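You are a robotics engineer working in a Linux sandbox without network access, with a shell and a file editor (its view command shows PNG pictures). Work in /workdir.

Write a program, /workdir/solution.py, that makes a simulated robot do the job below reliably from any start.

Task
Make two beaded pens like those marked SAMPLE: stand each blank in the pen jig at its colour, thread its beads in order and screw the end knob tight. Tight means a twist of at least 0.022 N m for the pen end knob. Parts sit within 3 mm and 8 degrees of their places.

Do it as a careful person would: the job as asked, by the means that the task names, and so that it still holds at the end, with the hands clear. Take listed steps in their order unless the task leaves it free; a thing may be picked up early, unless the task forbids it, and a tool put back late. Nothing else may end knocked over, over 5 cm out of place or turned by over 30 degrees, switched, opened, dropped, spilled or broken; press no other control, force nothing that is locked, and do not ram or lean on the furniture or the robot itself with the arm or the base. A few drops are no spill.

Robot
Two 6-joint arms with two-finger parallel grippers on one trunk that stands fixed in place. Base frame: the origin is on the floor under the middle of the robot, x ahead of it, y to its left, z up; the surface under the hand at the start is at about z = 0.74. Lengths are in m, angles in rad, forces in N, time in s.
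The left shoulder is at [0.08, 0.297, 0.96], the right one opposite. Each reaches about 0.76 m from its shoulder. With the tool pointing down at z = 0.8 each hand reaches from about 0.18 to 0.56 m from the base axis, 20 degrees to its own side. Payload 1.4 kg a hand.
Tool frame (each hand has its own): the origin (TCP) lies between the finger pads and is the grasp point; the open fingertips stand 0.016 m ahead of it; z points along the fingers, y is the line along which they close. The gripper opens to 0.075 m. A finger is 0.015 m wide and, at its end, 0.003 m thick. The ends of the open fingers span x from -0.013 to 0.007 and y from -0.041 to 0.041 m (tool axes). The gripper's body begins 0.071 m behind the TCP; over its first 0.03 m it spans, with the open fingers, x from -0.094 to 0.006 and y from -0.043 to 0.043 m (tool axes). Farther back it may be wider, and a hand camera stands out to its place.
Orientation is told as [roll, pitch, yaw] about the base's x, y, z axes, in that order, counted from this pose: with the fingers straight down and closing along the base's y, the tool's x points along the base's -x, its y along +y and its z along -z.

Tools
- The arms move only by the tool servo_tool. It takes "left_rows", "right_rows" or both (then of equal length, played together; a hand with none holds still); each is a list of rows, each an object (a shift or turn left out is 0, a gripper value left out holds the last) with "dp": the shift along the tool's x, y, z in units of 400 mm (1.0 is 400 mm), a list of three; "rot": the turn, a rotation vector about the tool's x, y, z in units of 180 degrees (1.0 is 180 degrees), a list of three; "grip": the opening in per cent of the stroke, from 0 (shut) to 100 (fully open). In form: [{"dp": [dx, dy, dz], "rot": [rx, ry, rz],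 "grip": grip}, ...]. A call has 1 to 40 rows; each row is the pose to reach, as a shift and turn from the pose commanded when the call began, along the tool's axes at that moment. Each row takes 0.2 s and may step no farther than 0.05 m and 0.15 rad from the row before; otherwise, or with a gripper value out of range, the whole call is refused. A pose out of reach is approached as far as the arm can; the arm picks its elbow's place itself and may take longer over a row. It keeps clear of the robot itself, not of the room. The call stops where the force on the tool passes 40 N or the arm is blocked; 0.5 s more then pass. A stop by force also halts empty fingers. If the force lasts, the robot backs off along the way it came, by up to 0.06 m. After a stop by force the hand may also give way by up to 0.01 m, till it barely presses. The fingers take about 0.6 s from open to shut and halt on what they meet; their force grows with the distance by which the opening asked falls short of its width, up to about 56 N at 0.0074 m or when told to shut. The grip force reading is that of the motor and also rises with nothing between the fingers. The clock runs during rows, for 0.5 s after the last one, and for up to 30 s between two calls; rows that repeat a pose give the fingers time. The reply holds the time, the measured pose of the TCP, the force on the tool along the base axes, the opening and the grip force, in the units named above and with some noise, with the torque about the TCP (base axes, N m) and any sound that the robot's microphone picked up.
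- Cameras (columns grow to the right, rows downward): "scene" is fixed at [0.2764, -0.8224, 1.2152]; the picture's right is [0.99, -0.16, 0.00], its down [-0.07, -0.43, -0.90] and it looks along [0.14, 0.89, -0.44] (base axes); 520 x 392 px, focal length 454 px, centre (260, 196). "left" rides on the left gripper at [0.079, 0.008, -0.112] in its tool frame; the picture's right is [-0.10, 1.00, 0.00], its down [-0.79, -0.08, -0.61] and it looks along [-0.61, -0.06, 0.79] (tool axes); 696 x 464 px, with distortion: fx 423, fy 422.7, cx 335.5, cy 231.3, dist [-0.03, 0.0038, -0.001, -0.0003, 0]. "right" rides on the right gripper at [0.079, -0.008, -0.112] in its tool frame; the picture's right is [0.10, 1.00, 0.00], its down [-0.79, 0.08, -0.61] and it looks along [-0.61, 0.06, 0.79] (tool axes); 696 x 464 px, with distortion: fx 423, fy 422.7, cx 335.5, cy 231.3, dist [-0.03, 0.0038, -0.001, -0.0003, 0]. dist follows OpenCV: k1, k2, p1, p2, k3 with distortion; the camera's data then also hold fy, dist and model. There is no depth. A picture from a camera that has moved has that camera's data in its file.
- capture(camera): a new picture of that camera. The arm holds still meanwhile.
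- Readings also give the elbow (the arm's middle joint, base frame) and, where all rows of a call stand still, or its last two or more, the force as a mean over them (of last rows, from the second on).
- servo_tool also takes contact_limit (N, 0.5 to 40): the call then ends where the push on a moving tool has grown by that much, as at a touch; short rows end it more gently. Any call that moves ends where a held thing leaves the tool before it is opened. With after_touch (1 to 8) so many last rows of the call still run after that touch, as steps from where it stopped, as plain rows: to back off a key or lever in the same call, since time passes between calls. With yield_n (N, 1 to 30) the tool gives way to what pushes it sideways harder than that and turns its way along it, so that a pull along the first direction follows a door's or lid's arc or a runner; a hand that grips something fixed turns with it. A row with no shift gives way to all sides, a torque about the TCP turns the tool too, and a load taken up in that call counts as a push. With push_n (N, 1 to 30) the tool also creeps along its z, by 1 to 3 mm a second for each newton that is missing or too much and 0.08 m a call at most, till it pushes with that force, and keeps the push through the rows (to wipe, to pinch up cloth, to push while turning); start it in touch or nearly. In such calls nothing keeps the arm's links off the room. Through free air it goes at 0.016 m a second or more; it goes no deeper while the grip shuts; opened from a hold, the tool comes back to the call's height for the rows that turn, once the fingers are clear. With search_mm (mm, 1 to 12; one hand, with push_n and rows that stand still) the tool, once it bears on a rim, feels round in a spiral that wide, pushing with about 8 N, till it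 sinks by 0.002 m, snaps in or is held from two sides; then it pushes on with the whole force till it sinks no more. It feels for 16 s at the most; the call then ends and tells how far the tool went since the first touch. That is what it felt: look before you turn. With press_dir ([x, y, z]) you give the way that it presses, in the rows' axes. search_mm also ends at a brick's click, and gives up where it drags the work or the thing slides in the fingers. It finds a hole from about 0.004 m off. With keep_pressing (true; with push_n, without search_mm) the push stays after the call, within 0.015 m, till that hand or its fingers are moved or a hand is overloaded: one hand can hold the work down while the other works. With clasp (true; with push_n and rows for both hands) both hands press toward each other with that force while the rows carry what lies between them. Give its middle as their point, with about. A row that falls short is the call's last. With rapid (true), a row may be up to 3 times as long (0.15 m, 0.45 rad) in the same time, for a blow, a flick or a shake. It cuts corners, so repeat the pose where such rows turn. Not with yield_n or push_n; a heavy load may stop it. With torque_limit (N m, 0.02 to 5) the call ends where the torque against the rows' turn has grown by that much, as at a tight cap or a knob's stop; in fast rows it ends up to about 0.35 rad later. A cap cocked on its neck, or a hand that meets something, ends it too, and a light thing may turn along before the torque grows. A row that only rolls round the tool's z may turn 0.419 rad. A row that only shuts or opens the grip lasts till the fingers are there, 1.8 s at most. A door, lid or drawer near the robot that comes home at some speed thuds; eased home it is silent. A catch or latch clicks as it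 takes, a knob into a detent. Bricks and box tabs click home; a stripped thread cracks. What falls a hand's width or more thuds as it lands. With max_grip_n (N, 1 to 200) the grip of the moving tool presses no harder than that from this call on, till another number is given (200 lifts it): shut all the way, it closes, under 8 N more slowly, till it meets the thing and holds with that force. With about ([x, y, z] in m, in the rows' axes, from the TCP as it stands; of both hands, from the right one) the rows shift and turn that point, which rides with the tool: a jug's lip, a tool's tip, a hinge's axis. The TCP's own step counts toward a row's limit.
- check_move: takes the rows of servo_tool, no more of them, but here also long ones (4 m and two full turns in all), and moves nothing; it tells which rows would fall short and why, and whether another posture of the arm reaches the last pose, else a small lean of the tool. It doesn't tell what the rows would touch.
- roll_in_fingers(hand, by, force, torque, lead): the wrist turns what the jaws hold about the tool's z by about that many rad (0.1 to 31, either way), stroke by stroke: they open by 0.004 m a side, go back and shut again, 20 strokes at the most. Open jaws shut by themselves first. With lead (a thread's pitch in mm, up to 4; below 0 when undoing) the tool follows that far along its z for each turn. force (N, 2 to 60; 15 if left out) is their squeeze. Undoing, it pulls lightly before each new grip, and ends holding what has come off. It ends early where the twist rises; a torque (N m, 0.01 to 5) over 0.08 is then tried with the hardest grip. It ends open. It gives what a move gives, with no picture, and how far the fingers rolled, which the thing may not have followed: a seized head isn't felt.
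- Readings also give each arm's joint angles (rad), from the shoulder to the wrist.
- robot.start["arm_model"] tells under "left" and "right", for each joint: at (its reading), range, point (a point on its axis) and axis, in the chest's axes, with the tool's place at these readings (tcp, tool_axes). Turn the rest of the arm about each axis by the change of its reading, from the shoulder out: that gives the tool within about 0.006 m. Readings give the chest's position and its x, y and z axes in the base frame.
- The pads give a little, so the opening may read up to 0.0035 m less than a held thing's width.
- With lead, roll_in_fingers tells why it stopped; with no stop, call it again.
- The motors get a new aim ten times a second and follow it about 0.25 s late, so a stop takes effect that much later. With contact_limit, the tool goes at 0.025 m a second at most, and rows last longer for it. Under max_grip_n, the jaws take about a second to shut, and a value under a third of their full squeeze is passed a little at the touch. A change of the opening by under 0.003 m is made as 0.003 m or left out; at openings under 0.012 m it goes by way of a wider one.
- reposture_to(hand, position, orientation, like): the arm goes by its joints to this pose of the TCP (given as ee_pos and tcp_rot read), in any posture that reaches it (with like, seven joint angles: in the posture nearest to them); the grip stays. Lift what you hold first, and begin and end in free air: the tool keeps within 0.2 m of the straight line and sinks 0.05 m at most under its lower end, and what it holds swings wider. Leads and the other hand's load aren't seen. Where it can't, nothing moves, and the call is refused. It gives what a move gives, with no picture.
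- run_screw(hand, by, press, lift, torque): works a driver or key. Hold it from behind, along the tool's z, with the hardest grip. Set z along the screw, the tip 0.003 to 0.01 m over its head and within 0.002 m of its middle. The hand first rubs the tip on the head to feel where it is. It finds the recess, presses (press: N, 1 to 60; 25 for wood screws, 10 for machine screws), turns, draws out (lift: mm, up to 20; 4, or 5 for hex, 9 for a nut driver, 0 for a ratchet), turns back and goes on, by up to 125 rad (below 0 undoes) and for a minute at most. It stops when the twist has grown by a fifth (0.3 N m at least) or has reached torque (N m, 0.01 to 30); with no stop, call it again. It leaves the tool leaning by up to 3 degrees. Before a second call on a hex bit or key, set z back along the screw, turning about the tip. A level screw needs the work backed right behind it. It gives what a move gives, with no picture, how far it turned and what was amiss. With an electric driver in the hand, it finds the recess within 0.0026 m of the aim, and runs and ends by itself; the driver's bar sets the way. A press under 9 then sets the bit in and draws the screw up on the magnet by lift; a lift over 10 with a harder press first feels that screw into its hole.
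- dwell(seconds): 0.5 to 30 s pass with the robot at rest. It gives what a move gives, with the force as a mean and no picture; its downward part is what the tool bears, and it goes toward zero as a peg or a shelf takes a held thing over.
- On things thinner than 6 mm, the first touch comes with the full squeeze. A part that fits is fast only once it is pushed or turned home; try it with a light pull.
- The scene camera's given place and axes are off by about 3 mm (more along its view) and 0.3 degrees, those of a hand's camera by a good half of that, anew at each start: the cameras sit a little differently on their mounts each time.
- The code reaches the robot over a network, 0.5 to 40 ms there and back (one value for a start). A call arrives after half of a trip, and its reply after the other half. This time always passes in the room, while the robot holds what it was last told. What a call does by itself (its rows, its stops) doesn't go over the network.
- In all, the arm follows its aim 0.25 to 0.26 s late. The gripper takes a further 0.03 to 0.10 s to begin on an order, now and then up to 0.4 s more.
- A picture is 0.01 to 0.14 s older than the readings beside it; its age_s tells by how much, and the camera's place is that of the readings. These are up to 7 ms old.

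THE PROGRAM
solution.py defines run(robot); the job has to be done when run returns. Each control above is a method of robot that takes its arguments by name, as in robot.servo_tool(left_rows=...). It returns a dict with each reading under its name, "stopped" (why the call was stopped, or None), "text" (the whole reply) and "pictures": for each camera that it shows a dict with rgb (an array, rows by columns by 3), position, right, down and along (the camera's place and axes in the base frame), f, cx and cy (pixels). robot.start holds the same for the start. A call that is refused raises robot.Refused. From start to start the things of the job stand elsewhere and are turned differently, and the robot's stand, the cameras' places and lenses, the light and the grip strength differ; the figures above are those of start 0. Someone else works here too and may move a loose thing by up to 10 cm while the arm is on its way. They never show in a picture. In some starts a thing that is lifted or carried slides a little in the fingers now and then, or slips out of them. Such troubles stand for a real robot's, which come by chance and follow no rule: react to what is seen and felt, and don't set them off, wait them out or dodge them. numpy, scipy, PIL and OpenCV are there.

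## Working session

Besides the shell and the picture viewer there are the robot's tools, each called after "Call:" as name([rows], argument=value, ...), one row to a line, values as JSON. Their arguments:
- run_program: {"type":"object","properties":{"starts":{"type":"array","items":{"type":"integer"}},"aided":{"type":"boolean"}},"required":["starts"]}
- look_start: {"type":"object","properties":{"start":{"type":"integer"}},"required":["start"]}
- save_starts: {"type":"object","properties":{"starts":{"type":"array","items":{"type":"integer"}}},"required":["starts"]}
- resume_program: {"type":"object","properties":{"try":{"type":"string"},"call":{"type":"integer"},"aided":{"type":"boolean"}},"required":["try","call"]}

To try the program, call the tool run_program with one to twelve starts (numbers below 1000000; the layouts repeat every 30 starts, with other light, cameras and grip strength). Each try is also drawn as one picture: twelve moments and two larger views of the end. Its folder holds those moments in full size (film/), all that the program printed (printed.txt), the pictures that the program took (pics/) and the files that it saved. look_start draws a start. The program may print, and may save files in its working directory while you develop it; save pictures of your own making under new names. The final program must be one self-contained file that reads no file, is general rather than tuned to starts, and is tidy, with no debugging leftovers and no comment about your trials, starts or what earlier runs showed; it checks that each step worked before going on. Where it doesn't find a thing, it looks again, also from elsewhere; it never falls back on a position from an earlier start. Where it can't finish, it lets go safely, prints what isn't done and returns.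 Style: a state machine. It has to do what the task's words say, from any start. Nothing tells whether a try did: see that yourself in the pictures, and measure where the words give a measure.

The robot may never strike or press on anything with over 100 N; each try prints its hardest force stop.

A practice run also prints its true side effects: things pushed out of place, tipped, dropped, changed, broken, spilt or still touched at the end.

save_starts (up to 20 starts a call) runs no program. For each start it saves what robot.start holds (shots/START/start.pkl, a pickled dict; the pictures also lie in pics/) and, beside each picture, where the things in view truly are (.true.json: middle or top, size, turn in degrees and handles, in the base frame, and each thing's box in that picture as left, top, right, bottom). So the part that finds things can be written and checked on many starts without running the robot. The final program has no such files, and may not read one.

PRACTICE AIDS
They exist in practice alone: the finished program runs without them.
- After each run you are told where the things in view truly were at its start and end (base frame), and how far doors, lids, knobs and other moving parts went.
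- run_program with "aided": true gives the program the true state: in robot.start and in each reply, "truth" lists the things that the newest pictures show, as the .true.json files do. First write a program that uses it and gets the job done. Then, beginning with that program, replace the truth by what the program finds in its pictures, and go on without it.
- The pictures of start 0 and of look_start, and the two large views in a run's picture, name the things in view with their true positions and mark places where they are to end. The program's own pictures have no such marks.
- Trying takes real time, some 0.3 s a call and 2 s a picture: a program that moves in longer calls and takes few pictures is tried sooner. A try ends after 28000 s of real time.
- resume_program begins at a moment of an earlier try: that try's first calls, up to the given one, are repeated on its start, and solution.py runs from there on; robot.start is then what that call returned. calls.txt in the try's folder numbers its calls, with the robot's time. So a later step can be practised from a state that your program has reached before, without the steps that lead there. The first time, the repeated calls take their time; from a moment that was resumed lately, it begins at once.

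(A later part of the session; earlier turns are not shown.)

```bash
cd /workdir && cat src/50_parts* src/75_look*
```

```text
# ---------------------------------------------------------------- parts and their outlines

@dataclass(frozen=True)
class Colour:
    """A range of hue (degrees), saturation and brightness (the table has 100)."""
    hue: float
    spread: float
    pale: float
    vivid: float = 2.0
    dark: float = 22.0
    bright: float = 999.0
    bleaches: bool = False      # in strong light it shows as white

    def likeness(self, hsv):
        off = abs((hsv[..., 0] - self.hue + 180) % 360 - 180)
        terms = [(self.spread - off) / (0.4 * self.spread), (hsv[..., 1] - self.pale) / (0.03 + 0.25 * abs(self.pale)),
                 (self.vivid - hsv[..., 1]) / 0.06, (hsv[..., 2] - self.dark) / (1 + 0.25 * self.dark),
                 (self.bright - hsv[..., 2]) / (0.3 * self.bright)]
        glare = [(hsv[..., 2] - 135) / 30, (0.2 - hsv[..., 1]) / 0.06]
        return np.maximum(np.clip(terms, 0, 1).prod(0), self.bleaches * np.clip(glare, 0, 1).prod(0)).astype(np.float32)


class Contrast:
    """Stands in for the colour of a colourless part in a hand: lighter than the fingers and unlike the wall behind."""

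    @staticmethod
    def likeness(hsv):
        fingers, wall = np.percentile(hsv[..., 2], (15, 70)) + 1
        terms = [(hsv[..., 2] / fingers - 1.4) / 0.4, (abs(hsv[..., 2] / wall - 1) - 0.04) / 0.1]
        return cv2.morphologyEx(np.clip(terms, 0, 1).prod(0).astype(np.float32), cv2.MORPH_OPEN, np.ones((5, 5)))


def lathe(*profile):
    """Points of a solid of revolution from pairs of radius and height in mm."""
    turns = np.arange(18) * 20 * DEG
    return np.array([(r * math.cos(a), r * math.sin(a), z) for r, z in profile for a in turns]) * [1.008 * MM, 1.008 * MM, MM]


def block(size, bevel):
    corners = np.array(list(itertools.product((-0.5, 0.5), repeat=3)))
    return np.vstack([corners * (np.array(size) - 2 * bevel * (1 - face)) for face in np.eye(3)]) * MM


@dataclass(eq=False)
class Kind:
    """A sort of part: its colour and the points whose hull is its shape, with z along its bore."""
    name: str
    colour: Colour
    points: np.ndarray
    bores: tuple = (-1, 1)      # the ends at which a hole shows
    square: bool = False        # it has to be gripped by opposite faces
    cut: tuple = ()             # the ends at which the shape merely leaves off
    ribbed: bool = False        # it has a ribbed dome
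    blank: bool = False
    least: float = 0.55         # a poorer fit than this shows something else

    @property
    def size(self):
        return np.ptp(self.points, axis=0)

    @property
    def middle(self):
        return self.points.min(0) + self.size / 2

    @property
    def height(self):
        return self.size[2]

    @property
    def radius(self):
        return norm(self.points[:, :2]).max()

    def unsteadiness(self, rotations):
        """From 0 where the part lies on a face or on its side to 1 where it needs something to lean on."""
        up = rotations[:, 2]
        steady = (up ** 4).sum(1) if self.square else up[:, 2] ** 4 + (1 - up[:, 2] ** 2) ** 2
        upside_down = np.maximum(-up[:, 2] - 0.2, 0) * (len(self.bores) == 1)
        return np.sqrt(np.maximum(2 - 2 * steady, 0)) * (self.points is not BALL) * (1 + 2 * self.ribbed) + 10 * upside_down


BALL = lathe(*[(math.sqrt(81 - z * z), z) for z in (-8, -6.2, -3.4, 0, 3.4, 6.2, 8)])
CUBE = block((15, 15, 15), 0.7)
PINK, TEAL = Colour(345, 22, 0.2), Colour(178, 30, 0.2)
WOOD, BRASS = Colour(30, 14, 0.28), Colour(44, 22, 0.16)
WHITE, BLACK, ANY_COLOUR = Colour(0, 999, -1, 0.18, 106), Colour(0, 999, -1, 0.38, 0, 70), Colour(0, 999, -1, dark=-1)
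GOLD = Kind('gold spacer', Colour(40, 15, 0.42), lathe((6.6, -4), (8, -2.6), (8, 2.6), (6.6, 4)))
KNOB = Kind('end knob', WHITE, bores=(-1,), ribbed=True, least=0.35,
            points=lathe((6.2, -7.75), (6.9, -7), (6.9, 0.8), (6.2, 3.8), (4.5, 6.1), (2.2, 7.4), (0, 7.75)))
CREAM = Kind('cream ball', Colour(48, 34, 0.055, 0.34, 65, bleaches=True), BALL)
DAISY = Kind('yellow daisy', Colour(52, 19, 0.24), lathe((9, -5), (10.1, -3.8), (10.1, 3.8), (9, 5)))
BARREL = Kind('white barrel', WHITE, lathe((5, -10.5), (6.6, -6.5), (7.4, -2.2), (7.4, 2.2), (6.6, 6.5), (5, 10.5)))
BEADS = [GOLD, CREAM, DAISY, BARREL,
         Kind('pink ball', Colour(340, 19, 0.2, 0.68), BALL),
         Kind('green ball', Colour(116, 36, 0.2), BALL),
         Kind('blue ball', Colour(218, 24, 0.3), BALL),
         Kind('red book', Colour(0, 14, 0.48), block((17.8, 11.8, 21.8), 0.7), square=True),
         Kind('purple cube', Colour(270, 26, 0.26), CUBE, square=True),
         Kind('orange cube', Colour(24, 12, 0.5), CUBE, square=True)]
LOOKALIKES = [(CREAM, BARREL, KNOB), (GOLD, DAISY)]
# A blank's origin is the middle of its barrel.
BLANK_FOOT, BLANK_COLLAR, BLANK_TIP = -0.049, 0.039, 0.115
BLANKS = {name: Kind(f'{name} blank', colour, lathe((6, -35), (6, 35)), bores=(), blank=True)
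          for name, colour in (('pink', PINK), ('teal', TEAL))}
RINGS = {name: Kind(f'{name} ring', colour, lathe((14, 0)), bores=())
         for name, colour in (('pink', Colour(328, 44, 0.08)), ('teal', TEAL))}
HOLDER = Kind('blank holder', WOOD, block((120, 60, 40), 0), bores=())
BOARD = Kind('bead board', Colour(36, 24, 0.16), block((180, 95, 12), 0), bores=())


def to_hsv(rgb):
    return cv2.cvtColor(np.ascontiguousarray(rgb, np.float32), cv2.COLOR_RGB2HSV)


def blur(image, sigma):
    return cv2.GaussianBlur(image, (0, 0), sigma)


def slopes(image):
    return [cv2.Sobel(image, cv2.CV_32F, *order, scale=0.125) for order in ((1, 0), (0, 1))]


class Patch:
    """The piece of a picture where a part is expected, seen head-on, as evidence for that kind of part."""
    RAYS = np.stack([np.cos(np.arange(48) * 7.5 * DEG), np.sin(np.arange(48) * 7.5 * DEG)], 1).astype(np.float32)
    SIDES = RAYS[np.arange(48) % 3 != 2] @ rot_z(3.75 * DEG)[:2, :2].astype(np.float32)

    def __init__(self, view, pose, kind, hidden, margin=0.012):
        self.kind, self.middle = kind, kind.middle
        self.points = kind.points - self.middle
        point = pose.apply(self.middle)
        ahead = unit(point - view.camera.p)
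        right = unit(np.cross(ahead, UP + 0.001))
        self.frame = Pose(view.camera.p, np.array([right, np.cross(ahead, right), ahead]).T)
        self.close = view.scale(point) > 2.4 / MM
        self.step = max(0.3 * MM, 0.7 / view.scale(point), norm(self.points).max() / 110)
        self.zoom = norm(point - view.camera.p) / self.step
        self.half = int((norm(self.points).max() + margin) / self.step)
        grid = (np.moveaxis(np.mgrid[:2 * self.half + 1, :2 * self.half + 1][::-1], 0, -1) - self.half) * self.step
        pixels = view.project(point + grid @ self.frame.R[:, :2].T)
        self.rgb = sample(view.balanced(), pixels)
        clear = np.float32(view.inside(pixels, 1) & (sample(np.float32(hidden), pixels) < 0.01))
        inner = blur(cv2.erode(clear, np.ones((3, 3))), 1.0) ** 2
        usual = np.median(self.rgb.max(2)[clear > 0]) if clear.any() else 100
        likeness = kind.colour.likeness(to_hsv(blur(self.rgb, 0.7) * (100 / np.clip(usual, 40, 125))))
        shade = np.log(blur(self.rgb, 1.0) + 12)
        light = shade.mean(2, keepdims=True)
        across, down = slopes(np.dstack([light, 1.5 * (shade - light)]))
        xx, yy, xy = (across * across).sum(2), (down * down).sum(2), (across * down).sum(2)
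        peak = cv2.dilate(xx + yy, np.ones((5, 5))) + 0.012 ** 2
        self.edges = np.dstack([(xx - yy) / peak, 2 * xy / peak, *(3.6 * s for s in slopes(blur(likeness, 1.3)))]) * inner[..., None]
        self.grain = blur(self.edges[..., :2], 1.3)
        self.area = np.dstack([blur(likeness * clear, 1.5), clear, light])

    def pixels(self, local):
        return (local[..., :2] / local[..., 2:] * self.zoom + self.half).astype(np.float32)

    def outline(self, centres, axes):
        """For each pose: the middle in the patch, and points and normals around the outline."""
        middle = self.pixels(centres)[:, None]
        corners = self.pixels(centres[:, None] + self.points @ axes.transpose(0, 2, 1)) - middle
        rim = np.take_along_axis(corners, (corners @ self.RAYS.T).argmax(1)[..., None], 1)
        chords = np.roll(rim, -1, 1) - rim
        lengths = norm(chords).astype(float) + 1e-4
        walked = np.cumsum(lengths / lengths.sum(1, keepdims=True))
        wanted = (np.arange(len(rim) * 40) + 0.5) / 40
        k = np.searchsorted(walked, wanted)
        left = (walked[k] - wanted) * np.repeat(lengths.sum(1), 40)
        along = unit(chords.reshape(-1, 2)[k])
        points = (rim + chords).reshape(-1, 2)[k] - left[:, None] * along
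        return middle, points.reshape(-1, 40, 2), (along[:, ::-1] * [1, -1]).reshape(-1, 40, 2)

    def colouring(self, centres):
        """For upright parts at these places: the share of the near side that has their colour, less that beside them."""
        near = -unit(level(self.frame.R[:, 2]))
        radius, height = self.kind.size[:2].mean() / 2, self.kind.height
        face = [0.9 * radius * rot_z(turn) @ near + rise * height * UP
                for turn in np.linspace(-0.8, 0.8, 5) for rise in np.linspace(-0.35, 0.35, 5)]
        beside = [(self.kind.radius + 1.2 * MM) * sign * self.frame.R[:, 0] for sign in (-1, 1)]
        face, beside = (sample(self.area, self.pixels(self.frame.local(centres[:, None] + spots)))[..., 0].mean(1)
                        for spots in (face, beside))
        return face - 0.5 * beside

    @staticmethod
    def across(edges, normal):
        """From 1 where an edge in the picture runs across the normal to -1 where it runs along it."""
        x, y = normal[..., 0], normal[..., 1]
        return (x * x - y * y) * edges[..., 0] + 2 * x * y * edges[..., 1]

    def match(self, positions, rotations):
        """How well the part in each of these poses explains the patch, and how much of its outline is in view."""
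        centres, axes = self.frame.local(positions + rotations @ self.middle), self.frame.R.T @ rotations
        middle, rim, normal = self.outline(centres, axes)
        bore = axes[:, :, 2]
        counts = np.ones(rim.shape[:2])
        for end in self.kind.cut:
            counts *= end * (normal * unit(bore[:, None, :2])).sum(2) < 0.3
        if self.kind.ribbed and self.kind.colour is WHITE:      # where it faces down, bright metal mirrors the table
            counts *= np.clip(0.6 - normal[..., 1], 0.3, 1)
        edges = sample(self.edges, middle + rim)
        contour = self.across(edges, normal) - 0.6 * (normal * edges[..., 2:]).sum(2)
        inside, outside = sample(self.area, middle + 0.65 * rim), sample(self.area, middle + rim + 1.8 * MM / self.step * normal)
        score = ((contour + 0.6 * (inside[..., 0] - outside[..., 0])) * counts).sum(1) / counts.sum(1)
        for end in self.kind.bores:
            mouth = centres + end * self.kind.height / 2 * bore
            facing = np.clip((-end * (bore * unit(mouth)).sum(1) - 0.2) / 0.35, 0, 1)
            ring = self.RAYS[::6] @ axes[:, :, :2].transpose(0, 2, 1)
            hole, land = (sample(self.area, self.pixels(mouth[:, None] + r * ring)) for r in (1.1 * MM, 3.6 * MM))
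            dark = np.tanh((land[..., 2] - hole[..., 2].mean(1, keepdims=True)) / 0.25) * land[..., 1] * hole[..., 1]
            score += 0.5 * facing * (np.sort(dark, 1)[:, :6].mean(1) - 0.25 * hole[..., 1].mean(1))
        if self.kind.ribbed and self.close:
            ring, pole = self.RAYS[::2] @ axes[:, :, :2].transpose(0, 2, 1), bore[:, None]
            for latitude, weight in ((-0.07, 0.5), (0.3, -0.4), (0.55, -0.4), (0.85, -0.4)):     # the dome's edge, then its ribs
                outward = math.cos(latitude) * ring + math.sin(latitude) * pole
                dome = centres[:, None] + 0.7 * MM * pole + 6.9 * MM * outward
                facing = np.maximum(-(outward * unit(dome)).sum(2) - 0.25, 0)
                meridian = unit((pole - math.sin(latitude) * outward)[..., :2])
                grain = self.across(sample(self.grain, self.pixels(dome)), meridian)
                score += weight * (grain * facing).sum(1) / (facing.sum(1) + 1)
        return score, (sample(self.area, middle + rim)[..., 1] * counts).sum(1) / counts.sum(1)


@dataclass
class Fit:
    pose: Pose
    score: float        # the match, less the doubt about the pose
    quality: float      # the match of what is in view
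    seen: float         # the share of the outline that is in view


def fit_pose(patches, guesses, spread, turn=(0, 0, 0), doubt=None, rounds=9, keep=4):
    """Climb from the best guesses to the pose that the patches show.

    spread maps unit noise to a shift, turn scales the noise about the part's own axes, and
    doubt(positions, rotations) is taken off the match."""
    random = np.random.default_rng(0)

    def judge(positions, rotations):
        score, seen = np.mean([patch.match(positions, rotations) for patch in patches], 0)
        return score - (doubt(positions, rotations) if doubt else 0), score, seen

    positions, rotations = np.array([g.p for g in guesses]), np.array([g.R for g in guesses])
    best = np.argsort(-judge(positions, rotations)[0])[:keep]
    positions, rotations = positions[best], rotations[best]
    brood = 120 // len(best)
    for size in np.geomspace(1, 0.07, rounds):
        noise = random.normal(size=(len(best), brood, 6)) * size
        noise[:, 0] = 0
        noise[:, 1::3, 3:] = 0
        positions = (positions[:, None] + noise[..., :3] @ np.transpose(spread)).reshape(-1, 3)
        rotations = np.repeat(rotations, brood, 0) @ Rotation.from_rotvec(noise[..., 3:].reshape(-1, 3) * turn).as_matrix()
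        worth, score, seen = judge(positions, rotations)
        best = worth.reshape(-1, brood).argmax(1) + brood * np.arange(len(best))
        positions, rotations = positions[best], rotations[best]
    k = worth[best].argmax()
    return Fit(Pose(positions[k], rotations[k]), worth[best[k]], score[best[k]] / max(seen[best[k]], 0.35), seen[best[k]])


def forgiving(patches, fit):
    """The same fit, judged with each picture allowed to be a little off."""
    offsets = np.array([(u, v, 0) for u in np.linspace(-2, 2, 9) for v in np.linspace(-2, 2, 9)])
    gains = []
    for patch in patches:
        score = patch.match(fit.pose.p + MM * offsets @ patch.frame.R.T, np.tile(fit.pose.R, (len(offsets), 1, 1)))[0]
        gains.append((score - 0.02 * norm(offsets) ** 2).max() - score[len(offsets) // 2])
    return Fit(fit.pose, fit.score + np.mean(gains), fit.quality + np.mean(gains) / max(fit.seen, 0.35), fit.seen)


def track(patches, prior, reach, turn=(0, 0, 0), trust=0.25, free=np.eye(3)):
    """Fit a pose that is expected within reach of prior, along the columns of free, and within these turns about its own axes."""
    noise = np.random.default_rng(1).normal(size=(400, 6)) * np.linspace(0, 1, 400)[:, None]
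    guesses = [Pose(prior.p + free @ n[:3] * reach / 2, prior.R @ rot_exp(n[3:] * turn)) for n in noise]

    def doubt(positions, rotations):
        shift = norm(positions - prior.p) / (3 * MM)
        twist = (2 - 2 * rotations[:, :, 2] @ prior.R[:, 2]) / (10 * DEG) ** 2
        return trust * (np.log1p(shift ** 2 / 2) + 0.6 * np.log1p(twist / 2))

    return fit_pose(patches, guesses, 1.5 * MM * free, np.minimum(turn, 0.1), doubt, 11)


# ---------------------------------------------------------------- close looks

NO_TURN = np.eye(3)
SIDEWAYS = np.diag([1.0, 1.0, 0.0])


def across(view, point):
    """The two directions in which a picture shows a point move, as columns."""
    return swing(UP, point - view.camera.p) @ SIDEWAYS


def far_finger(view, tool):
    return 1 if tool.local(view.camera.p)[1] < 0 else -1


def register(view, hand, outline):
    """Shift a watching camera till the model of a hand's fingertips covers them. False if they do not show."""
    tool, gap = view.tools[hand.name]
    hidden = view.cover(2, but=[(hand.name, -1), (hand.name, 1)])
    patches = [Patch(view, tool, Kind('fingertip', BLACK, finger_corners(gap, sign, 0, 2), bores=(), cut=(-1,)),
                     hidden | view.mask([outline] * (sign == far_finger(view, tool)), 4), 0.014) for sign in (-1, 1)]
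    fit = track(patches, tool, 0.01, trust=0.06, free=across(view, tool.p))
    view.shift(tool.p - fit.pose.p)
    return fit.score > 0.25


def follow_held(part, hand, views):
    """Fit a part that a hand holds; its pose is given, and corrected, in the tool's axes.

    The hand's own picture comes first and fixes the line on which the part lies. A watching camera tells
    its place on that line, and is shifted by what is left over, so that it measures from the part itself."""
    tool, kind, own = hand.pose, part.kind, views[0]
    pose = tool @ part.pose
    front, side = (dataclasses.replace(kind, colour=colour) if kind.colour is WHITE else kind for colour in (ANY_COLOUR, Contrast))
    turn = (0.02 * kind.blank, 0.02 * kind.blank, 0)
    patches = [Patch(own, pose, front, own.cover(1), 0.011)]

    def or_tilted(fit, free):
        tilted = track(patches, fit.pose, 0.003, (0.2, 0.2, 0), 0.08, free)
        return tilted if tilted.score > fit.score + 0.06 and angle_between(tilted.pose.R[:, 2], fit.pose.R[:, 2]) > 7 * DEG else fit

    fit = or_tilted(track(patches, pose, 0.005, turn, 0.15, across(own, pose.p)), across(own, pose.p))
    pose = fit.pose
    for view in views[1:]:
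        hidden = view.cover(1, but=[(hand.name, far_finger(view, tool))])
        flat, ray = across(view, pose.p), unit(pose.p - own.camera.p)
        offset = track([Patch(view, pose, side, hidden, 0.011)], pose, 0.006, trust=0.08, free=flat).pose.p - pose.p
        slant = flat @ flat.T @ ray
        slide = offset @ slant / (slant @ slant + 0.1)
        slide *= 0.6 * (norm(offset - slide * slant) < 0.0012)
        pose = pose.shifted(slide * ray)
        view.shift(slide * slant - offset)
        patches.append(Patch(view, pose, side, hidden, 0.011))
        pose = or_tilted(track(patches, pose, 0.001, turn, 0.5), np.eye(3)).pose
    part.pose = tool.inverse() @ pose
    return fit


def squared_up(kind, pose):
    """A part's pose in tool axes once the pads have shut on it and turned it flat against them."""
    if kind.points is BALL:
        return pose.shifted([0, -pose.p[1], 0])
    closing = pose.R[1]
    kept = np.eye(3)[abs(closing).argmax()] if kind.square or abs(closing[2]) > 0.7 else np.array([1, 1, 0])
    grip = pose.local(GRIP)[2] * UP * kind.blank
    pose = pose.turned(swing(pose.R @ (closing * kept), [0, 1, 0]), pose.apply(grip))
    return pose.shifted([0, -pose.apply(grip)[1], 0])


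def share_in_view(outline, finger, sight):
    """How much of a held part shows beside the finger in front of it, seen along a sight line."""
    part, cover = (cv2.convexHull(np.float32(points @ swing(UP, sight)[:, :2] / MM)) for points in (outline, finger))
    return 1 - cv2.intersectConvexConvex(part, cover)[0] / cv2.contourArea(part)


def follow_loose(part, views, solids):
    """Fit a resting part again from the pictures of the hand that comes for it."""
    standing = part.kind.blank and part.upright
    kind = stub(part.kind) if standing else part.kind
    patches = patches_of(kind, part.pose.p, views, solids, margin=0.014)
    if not patches:
        raise Setback(f'the {kind.name} is hidden')
    tilt = 0 if part.upright else 0.08
    fit = track(patches, part.pose, 0.008, (tilt, tilt, 0.08 * kind.square), 0.12)
    if fit.quality < kind.least:
        raise Setback(f'the {kind.name} is no longer where it was')
    return fit.pose


def lowered(kind, drop):
    """A kind of part about an origin that lies so far above its middle."""
    return dataclasses.replace(kind, points=kind.points - drop * UP, bores=())


def rod_marks(beads, free):
    """What shows of a pen near the rod's tip, as kinds with their origin at that tip."""
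    marks = [Kind('rod', BRASS, lathe((1.5, -length / MM), (1.5, 0)), bores=(), cut=(-1,)) for length in (min(free, 0.03), 0.005)]
    return marks + [lowered(kind, free + kind.height / 2) for kind in beads[-1:] if free < 0.012]


def find_marks(marks, point, views, in_front=(), free=np.eye(3), reach=0.007):
    """Fit upright shapes that share one origin near a point; in_front are the corners of what may hide them."""
    prior = Pose(point, NO_TURN)
    patches = []
    for view in views:
        hidden = view.cover(1) | view.mask(in_front, 2)
        patches += [Patch(view, prior, kind, hidden, 0.011) for kind in marks]
    return track(patches, prior, reach, trust=0.0006 / reach, free=free)
```

```bash
cd /workdir && cat src/60_scene*
```

```text
# ---------------------------------------------------------------- what stands on the table

JIG_TOP, SAMPLE_TOP, HOLDER_TOP = TABLE + 0.05, TABLE + 0.045, TABLE + 0.04
FELT, RIM = TABLE + 0.008, TABLE + 0.012
STANDING = TABLE + 0.055        # the height of a standing blank's origin
TIP = STANDING + BLANK_TIP      # the height of the rod's tip
STACK = 0.07                    # the beads of one pen
CELL = 2 * MM
GRID = np.moveaxis(np.mgrid[0.17:0.8:CELL, -0.62:0.5:CELL], 0, -1)
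ANY_WAY = Rotation.random(700, random_state=0).as_matrix()


@dataclass(eq=False)
class Part:
    kind: Kind
    pose: Pose
    quality: float = 0.0
    checked: bool = False       # a hand has had a close look at it

    @property
    def axis(self):
        return self.pose.R[:, 2]

    @property
    def claim(self):
        """Which of two fits at one place to believe; a knob is so plain that a bead would fit as one too."""
        return self.quality - 0.25 * (self.kind is KNOB)

    @property
    def upright(self):
        return abs(self.axis[2]) > math.cos(12 * DEG)

    @property
    def solids(self):
        body = Solid.around(self.pose.apply(self.kind.points))
        if self.kind.blank:
            return [body, Solid.around(self.pose.apply(lathe((1.5, BLANK_FOOT / MM), (1.5, BLANK_TIP / MM))))]
        if not self.kind.square and abs(self.axis[2]) > 0.99:
            return [Solid(body.x, body.y, body.low, body.high, self.kind.radius)]
        return [body]


def mosaic(views, z, solids=()):
    """The median of what the pictures show at one height, as hue, saturation and brightness on the grid."""
    points = np.dstack([GRID, np.full(GRID.shape[:2], z)])
    layers = []
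    for view in views:
        colour = view.table_colour()
        exposure = 1 if colour is None else 100 / np.mean(colour * view.gain)
        image = view.balanced() * np.float32(exposure)
        image[view.cover(5) | view.mask([solid.corners for solid in solids], 2)] = np.nan
        pixels, sight = view.project(points), points - view.camera.p
        layers.append(sample(image, pixels))
        layers[-1][~view.inside(pixels) | (norm(sight) > 0.52) | (unit(sight)[..., 2] > -0.45)
                   | (sight @ view.camera.R[:, 2] < 0.05)] = np.nan
    layers = np.sort(layers, 0)
    count = np.isfinite(layers).sum(0, keepdims=True)
    return to_hsv(np.nan_to_num(np.take_along_axis(layers, count // 2, 0)[0]))


def peaks(response, count, least):
    """The grid places of the highest local maxima."""
    tops = np.argwhere((response == cv2.dilate(response, np.ones((7, 7)))) & (response > least))
    return [GRID[tuple(top)] for top in sorted(tops, key=lambda top: -response[tuple(top)])[:count]]


def blobs(image, sigma=2.6):
    """High at bright spots, but not along bright lines."""
    across, down = slopes(blur(image, sigma))
    (xx, xy), (_, yy) = slopes(across), slopes(down)
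    return -4 * sigma ** 2 * ((xx + yy) / 2 + np.hypot((xx - yy) / 2, xy))


def evened(hsv):
    """A mosaic with the shading of the table taken out."""
    usual = cv2.medianBlur(np.uint8(np.where(hsv[..., 2] > 0, hsv[..., 2], 100).clip(0, 255)), 21)
    return hsv * np.dstack([np.ones(usual.shape + (2,)), 100 / np.clip(usual, 50, 125)])


def cell_at(place):
    return tuple(np.clip(np.round((place[:2] - GRID[0, 0]) / CELL).astype(int), 0, np.array(GRID.shape[:2]) - 1))


def footprint(solids, grow):
    mask = np.zeros(GRID.shape[:2], np.uint8)
    for solid in solids:
        corners = (dataclasses.replace(solid, radius=solid.radius + grow).corners[:, :2] - GRID[0, 0]) / CELL
        cv2.fillConvexPoly(mask, cv2.convexHull(np.int32(np.round(corners[:, ::-1]))), 1)
    return mask > 0


def patches_of(kind, point, views, solids=(), most=5, margin=0.012):
    """Evidence from the nearest pictures in which the point is in plain view."""
    patches = []
    for view in sorted(views, key=lambda view: norm(view.camera.p - point)):
        pixel = view.project(point)
        if view.camera.local(point)[2] > 0.05 and view.inside(pixel, 8) and len(patches) < most:
            hidden = view.cover(2) | view.mask([s.corners for s in solids if s.may_hide(point, view.camera.p)], 2)
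            if not hidden[int(pixel[1]), int(pixel[0])]:
                patches.append(Patch(view, Pose(point, np.eye(3)), kind, hidden, margin))
    return patches


def stub(blank):
    """What shows of a standing blank's barrel, about the blank's own origin."""
    return Kind(blank.name, blank.colour, lathe((6, 0), (6, 35)), bores=(), cut=(-1,))


def scatter(point, reach, step, turns=(0,)):
    offsets = np.arange(-reach, reach + step / 2, step)
    return [Pose(point + [dx, dy, 0], rot_z(turn)) for dx in offsets for dy in offsets for turn in turns]


def fit_upright(kind, point, views, solids=(), reach=0.006, turns=(0,)):
    """Fit an upright thing whose height is known."""
    patches = patches_of(kind, point, views, solids, margin=reach + 0.008)
    if not patches:
        return Fit(Pose(point, np.eye(3)), 0.0, 0.0, 0.0)
    return fit_pose(patches, scatter(point, reach, reach / 3, turns), np.diag([reach / 3, reach / 3, MM]),
                    (0, 0, 0.06 * (len(turns) > 1)), lambda p, R: 0.02 * ((p[:, 2] - point[2]) / MM) ** 2)


class Scene:
    """The jig, the samples, the loose things and how far each pen has got."""

    def __init__(self):
        self.holes = {}         # the mouth of each colour's hole in the jig
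        self.samples = {}       # the origin of each colour's sample pen
        self.fixtures = []
        self.holder = []
        self.boards = []
        self.clutter = []
        self.parts = []
        self.pens = {}          # what is threaded on each blank that stands in the jig

    def on_axis(self, name, z):
        return np.r_[self.holes[name][:2], z]

    def stack_top(self, name, count=None):
        """The height up to which a pen is filled by its first so many parts."""
        return STANDING + BLANK_COLLAR + sum(kind.height for kind in self.pens[name][:count])

    def pen_solids(self, name):
        x, y, _ = self.holes[name]
        collar, top = self.stack_top(name, 0), self.stack_top(name) + 0.004 * (KNOB in self.pens[name])
        solids = [Solid(x, y, TABLE, collar, 0.008), Solid(x, y, TABLE, TIP, 0.004)]
        return solids + [Solid(x, y, collar, top, 0.013)] * bool(self.pens[name])

    def tall_solids(self, without=None):
        return (self.fixtures + self.holder + [s for name in self.pens if name != without for s in self.pen_solids(name)]
                + [s for part in self.parts if part.kind.blank and part is not without for s in part.solids])

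    def space(self, without=None):
        """Everything that the arms have to keep clear of, but for one part or the pen of one colour."""
        solids = self.tall_solids(without) + self.clutter
        solids += [s for part in self.parts if not part.kind.blank and part is not without for s in part.solids]
        for board in self.boards:
            solids.append(dataclasses.replace(board, high=FELT))
            for sign in (-1, 1):
                end, side = board.frame.apply(sign * (board.halves - 2 * MM) * np.eye(3)[:2])
                solids += [Solid(*end[:2], TABLE, RIM, 0, 4 * MM, board.width, board.yaw),
                           Solid(*side[:2], TABLE, RIM, 0, board.length, 4 * MM, board.yaw)]
        return Space(solids)

    def supports(self, point):
        """The heights on which a thing at this place may rest."""
        for board in self.boards:
            inside = (board.halves - abs(board.frame.local(point)))[:2].min()
            if inside > -0.008:
                return np.array([FELT] if inside > 0.014 else [TABLE, FELT, RIM])
        return np.array([TABLE])

    def find_fixtures(self, views):
        """The jig and the block of samples each bear a pink and a teal ring, the one on wood, the other on white."""
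        top = mosaic(views, (JIG_TOP + SAMPLE_TOP) / 2)
        distance = norm(np.moveaxis(np.mgrid[-10:11, -10:11], 0, -1)) * CELL
        ring, land = abs(distance - 0.0105) < 0.003, distance > 0.016
        template = np.float32(ring / ring.sum() - 0.5 * land / land.sum())
        pinks, teals = (peaks(cv2.filter2D(kind.colour.likeness(top), -1, template), 8, 0.12) for kind in RINGS.values())
        pairs = [(a, b) for a in pinks for b in teals if abs(norm(a - b) - 0.07) < 0.012]
        saturation = blur(top[..., 1], 3)
        jigs, samples = [], []
        for pair in pairs:
            if saturation[cell_at(np.mean(pair, 0))] > 0.17:
                jigs.append([fit_upright(kind, np.r_[place, JIG_TOP], views) for kind, place in zip(RINGS.values(), pair)])
            else:
                samples.append([fit_upright(stub(kind), np.r_[place, STANDING - JIG_TOP + SAMPLE_TOP], views, reach=0.012)
                                for kind, place in zip(BLANKS.values(), pair)])
        if not jigs or not samples:
            raise Setback('the jig or the samples are not in view')
        rings, pens = (max(options, key=lambda fits: min(fit.quality for fit in fits)) for options in (jigs, samples))
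        if min(fit.quality for fit in rings + pens) < 0.5:
            raise Setback('the jig or the samples are not seen clearly')
        self.holes = {name: np.r_[fit.pose.p[:2], JIG_TOP] for name, fit in zip(BLANKS, rings)}
        self.samples = {name: fit.pose.p for name, fit in zip(BLANKS, pens)}
        self.fixtures = [Solid(x, y, TABLE, TABLE + 0.185, 0.012) for x, y, _ in self.samples.values()]
        for (a, b), high in ((self.holes.values(), JIG_TOP), (self.samples.values(), SAMPLE_TOP)):
            x, y, _ = (a + b) / 2
            self.fixtures += [Solid(x, y, TABLE, high, 0, 0.13, 0.06, heading(a - b)),
                              Solid(x, y, TABLE, TABLE + 0.003, 0, 0.17, 0.02, heading(a - b))]

    def read_sample(self, name, views):
        """The row of beads, from the collar up, that best explains a sample pen; each picture may be a little off in height."""
        collar = self.samples[name] + BLANK_COLLAR * UP
        full, slack = round(STACK / MM), 6
        worth = {}
        for kind in BEADS:
            centres = collar + (np.arange(-slack, full + slack) * MM + kind.height / 2)[:, None] * UP
            patches = patches_of(kind, collar + STACK / 2 * UP, views, most=6, margin=0.042)
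            worth[kind] = round(kind.height / MM), np.array([patch.colouring(centres) for patch in patches])
        if len(patches) < 2:
            raise Setback(f'the {name} sample is not in view')

        def rows(beads, height, total):
            if height == full:
                yield total.max(1).mean() / full - 0.02 * len(beads), beads
            for kind, (step, table) in worth.items():
                if height + step <= full:
                    yield from rows(beads + [kind], height + step, total + step * table[:, height:height + 2 * slack + 1])

        merit, beads = max(rows([], 0, 0), key=lambda row: row[0])
        if merit < 0.25:
            raise Setback(f'the {name} sample is not seen clearly')
        return beads

    def find_loose(self, views):
        """Make the list of loose things anew."""
        self.holder, self.boards, self.clutter, self.parts = [], [], [], []
        self.find_holder(views)
        low = mosaic(views, RIM, self.tall_solids())
        self.find_boards(BOARD.colour.likeness(low), views)
        layers = [evened(layer) for layer in (low, mosaic(views, TABLE + 0.006, self.tall_solids()))]
        found = []
        for kind in BEADS + [KNOB]:
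            response = np.max([blobs(kind.colour.likeness(layer)) for layer in layers], 0)
            for place in peaks(response, 18 if kind in (GOLD, KNOB) else 10, 0.18):
                found.append(self.locate(kind, np.r_[place, self.supports(np.r_[place, 0])[0] + kind.height / 2], views))
        for part in sorted(filter(None, found), key=lambda part: -part.claim):
            if all(norm(part.pose.p - other.pose.p) > 0.012 for other in self.parts):
                self.parts.append(part)
        known = footprint(self.tall_solids() + self.boards + [s for part in self.parts for s in part.solids], 0.008)
        odd = (low[..., 2] > 0) & ~known & ((low[..., 1] > 0.25) | (abs(low[..., 2] - 105) > 60))
        odd = cv2.morphologyEx(cv2.morphologyEx(np.uint8(odd), cv2.MORPH_CLOSE, np.ones((3, 3))), cv2.MORPH_OPEN, np.ones((4, 4)))
        labels, count = ndimage.label(odd)
        for label in range(1, count + 1):
            solid = Solid.around(np.c_[GRID[labels == label], np.full((labels == label).sum(), TABLE)])
            solid.high += 0.026 if min(solid.length, solid.width) < 0.045 else 0.15
            self.clutter.append(solid)

    def find_holder(self, views):
        wood = WOOD.likeness(mosaic(views, HOLDER_TOP)) * ~footprint(self.fixtures, 0.008)
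        for place in peaks(blur(wood, 10), 1, 0.45):
            holder = fit_upright(HOLDER, np.r_[place, HOLDER_TOP - HOLDER.height / 2], views, self.tall_solids(),
                                 0.021, np.arange(0, 180, 9) * DEG).pose
            self.holder = [Solid(*holder.p[:2], TABLE, HOLDER_TOP, 0, *HOLDER.size[:2], heading(holder.R[:, 0]))]
            for kind in (kind for name, kind in BLANKS.items() if name not in self.pens):
                fits = [fit_upright(stub(kind), np.r_[holder.apply([x, 0, 0])[:2], STANDING - MM], views, reach=0.009)
                        for x in (-0.03, 0.03)]
                best = max(fits, key=lambda fit: fit.quality)
                if best.quality > 0.7:
                    self.parts.append(Part(kind, best.pose, best.quality))

    def find_boards(self, wood, views):
        offsets = np.moveaxis(np.mgrid[-56:57, -56:57], 0, -1) * CELL
        turns = np.arange(0, 180, 2) * DEG
        responses = []
        for turn in turns:
            inside = (BOARD.size[:2] / 2 - abs(offsets @ rot_z(turn)[:2, :2])).min(-1)
            rim, felt = abs(inside - 2 * MM) < 3 * MM, inside > 8 * MM
            responses.append(cv2.filter2D(wood, -1, np.float32(rim / rim.sum() - felt / felt.sum()), borderType=cv2.BORDER_CONSTANT))
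        for place in peaks(np.max(responses, 0), 6, 0.41):
            if all(norm(place - [board.x, board.y]) > 0.09 for board in self.boards):
                turn = turns[np.argmax([response[cell_at(place)] for response in responses])]
                fit = fit_upright(BOARD, np.r_[place, RIM - BOARD.height / 2], views, self.tall_solids(), 0.003,
                                  (turn - DEG, turn + DEG))
                self.boards.append(Solid(*fit.pose.p[:2], TABLE, RIM, 0, *BOARD.size[:2], heading(fit.pose.R[:, 0])))

    def locate(self, kind, point, views):
        """The part of this kind that rests near a point, however it lies; None if the pictures show none."""
        patches = patches_of(kind, point, views, self.tall_solids())
        if not patches:
            return None
        supports = self.supports(point)

        def doubt(positions, rotations):
            lowest = positions[:, 2] + (rotations[:, 2] @ kind.points.T).min(1)
            return (0.012 * (abs(lowest[:, None] - supports).min(1) / MM) ** 2
                    + (0.2 if len(supports) == 1 else 0.08) * kind.unsteadiness(rotations))

        def resting(place, R):
            return [Pose(np.r_[place[:2], support - (kind.points @ R[2]).min()], R) for support in supports]

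        turns = np.arange(0, 180, 15) * DEG if kind.square else (0,)
        guesses = [pose for guess in scatter(point, 0.005, 0.0025, turns) for pose in resting(guess.p, guess.R)]
        best = forgiving(patches, fit_pose(patches, guesses, 1.5 * MM * np.eye(3), (0, 0, 0.12 * kind.square), doubt))
        if best.quality < 0.4:
            return None
        guesses = [pose for R in ANY_WAY[::len(supports)] for pose in resting(best.pose.p, R)]
        turn = (0.15, 0.15, 0.15 * kind.square)
        tilted = forgiving(patches, fit_pose(patches, guesses, 1.5 * MM * np.eye(3), turn, doubt, 12, 8))
        if tilted.score > best.score + 0.09 and not Part(kind, tilted.pose).upright:
            best = tilted
        quality = best.quality * min(1.0, 0.55 + 0.25 * best.seen * len(patches))
        return Part(kind, best.pose, quality) if quality > (0.45 if kind is KNOB else 0.7) else None

    def locate_blank(self, guess, views):
        fit = fit_upright(stub(guess.kind), guess.pose.p, views, reach=0.009)
        return Part(guess.kind, fit.pose, fit.quality) if fit.quality > 0.7 else None

    def shows_part(self, name, index, views):
        """Whether the pictures show a pen's part, or at -1 its barrel, where it belongs; None if they do not show that place."""
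        if index < 0:
            kind, point = stub(BLANKS[name]), self.on_axis(name, STANDING)
        else:
            kind = self.pens[name][index]
            point = self.on_axis(name, self.stack_top(name, index) + kind.height / 2 + 0.003 * (kind is KNOB))
        patches = patches_of(kind, point, views, self.tall_solids(name))
        if not patches:
            return None
        turns = (0, 0, 1.0 * kind.square)
        return bool(forgiving(patches, track(patches, Pose(point, np.eye(3)), 0.006, turns, 0.1)).quality > kind.least)
```

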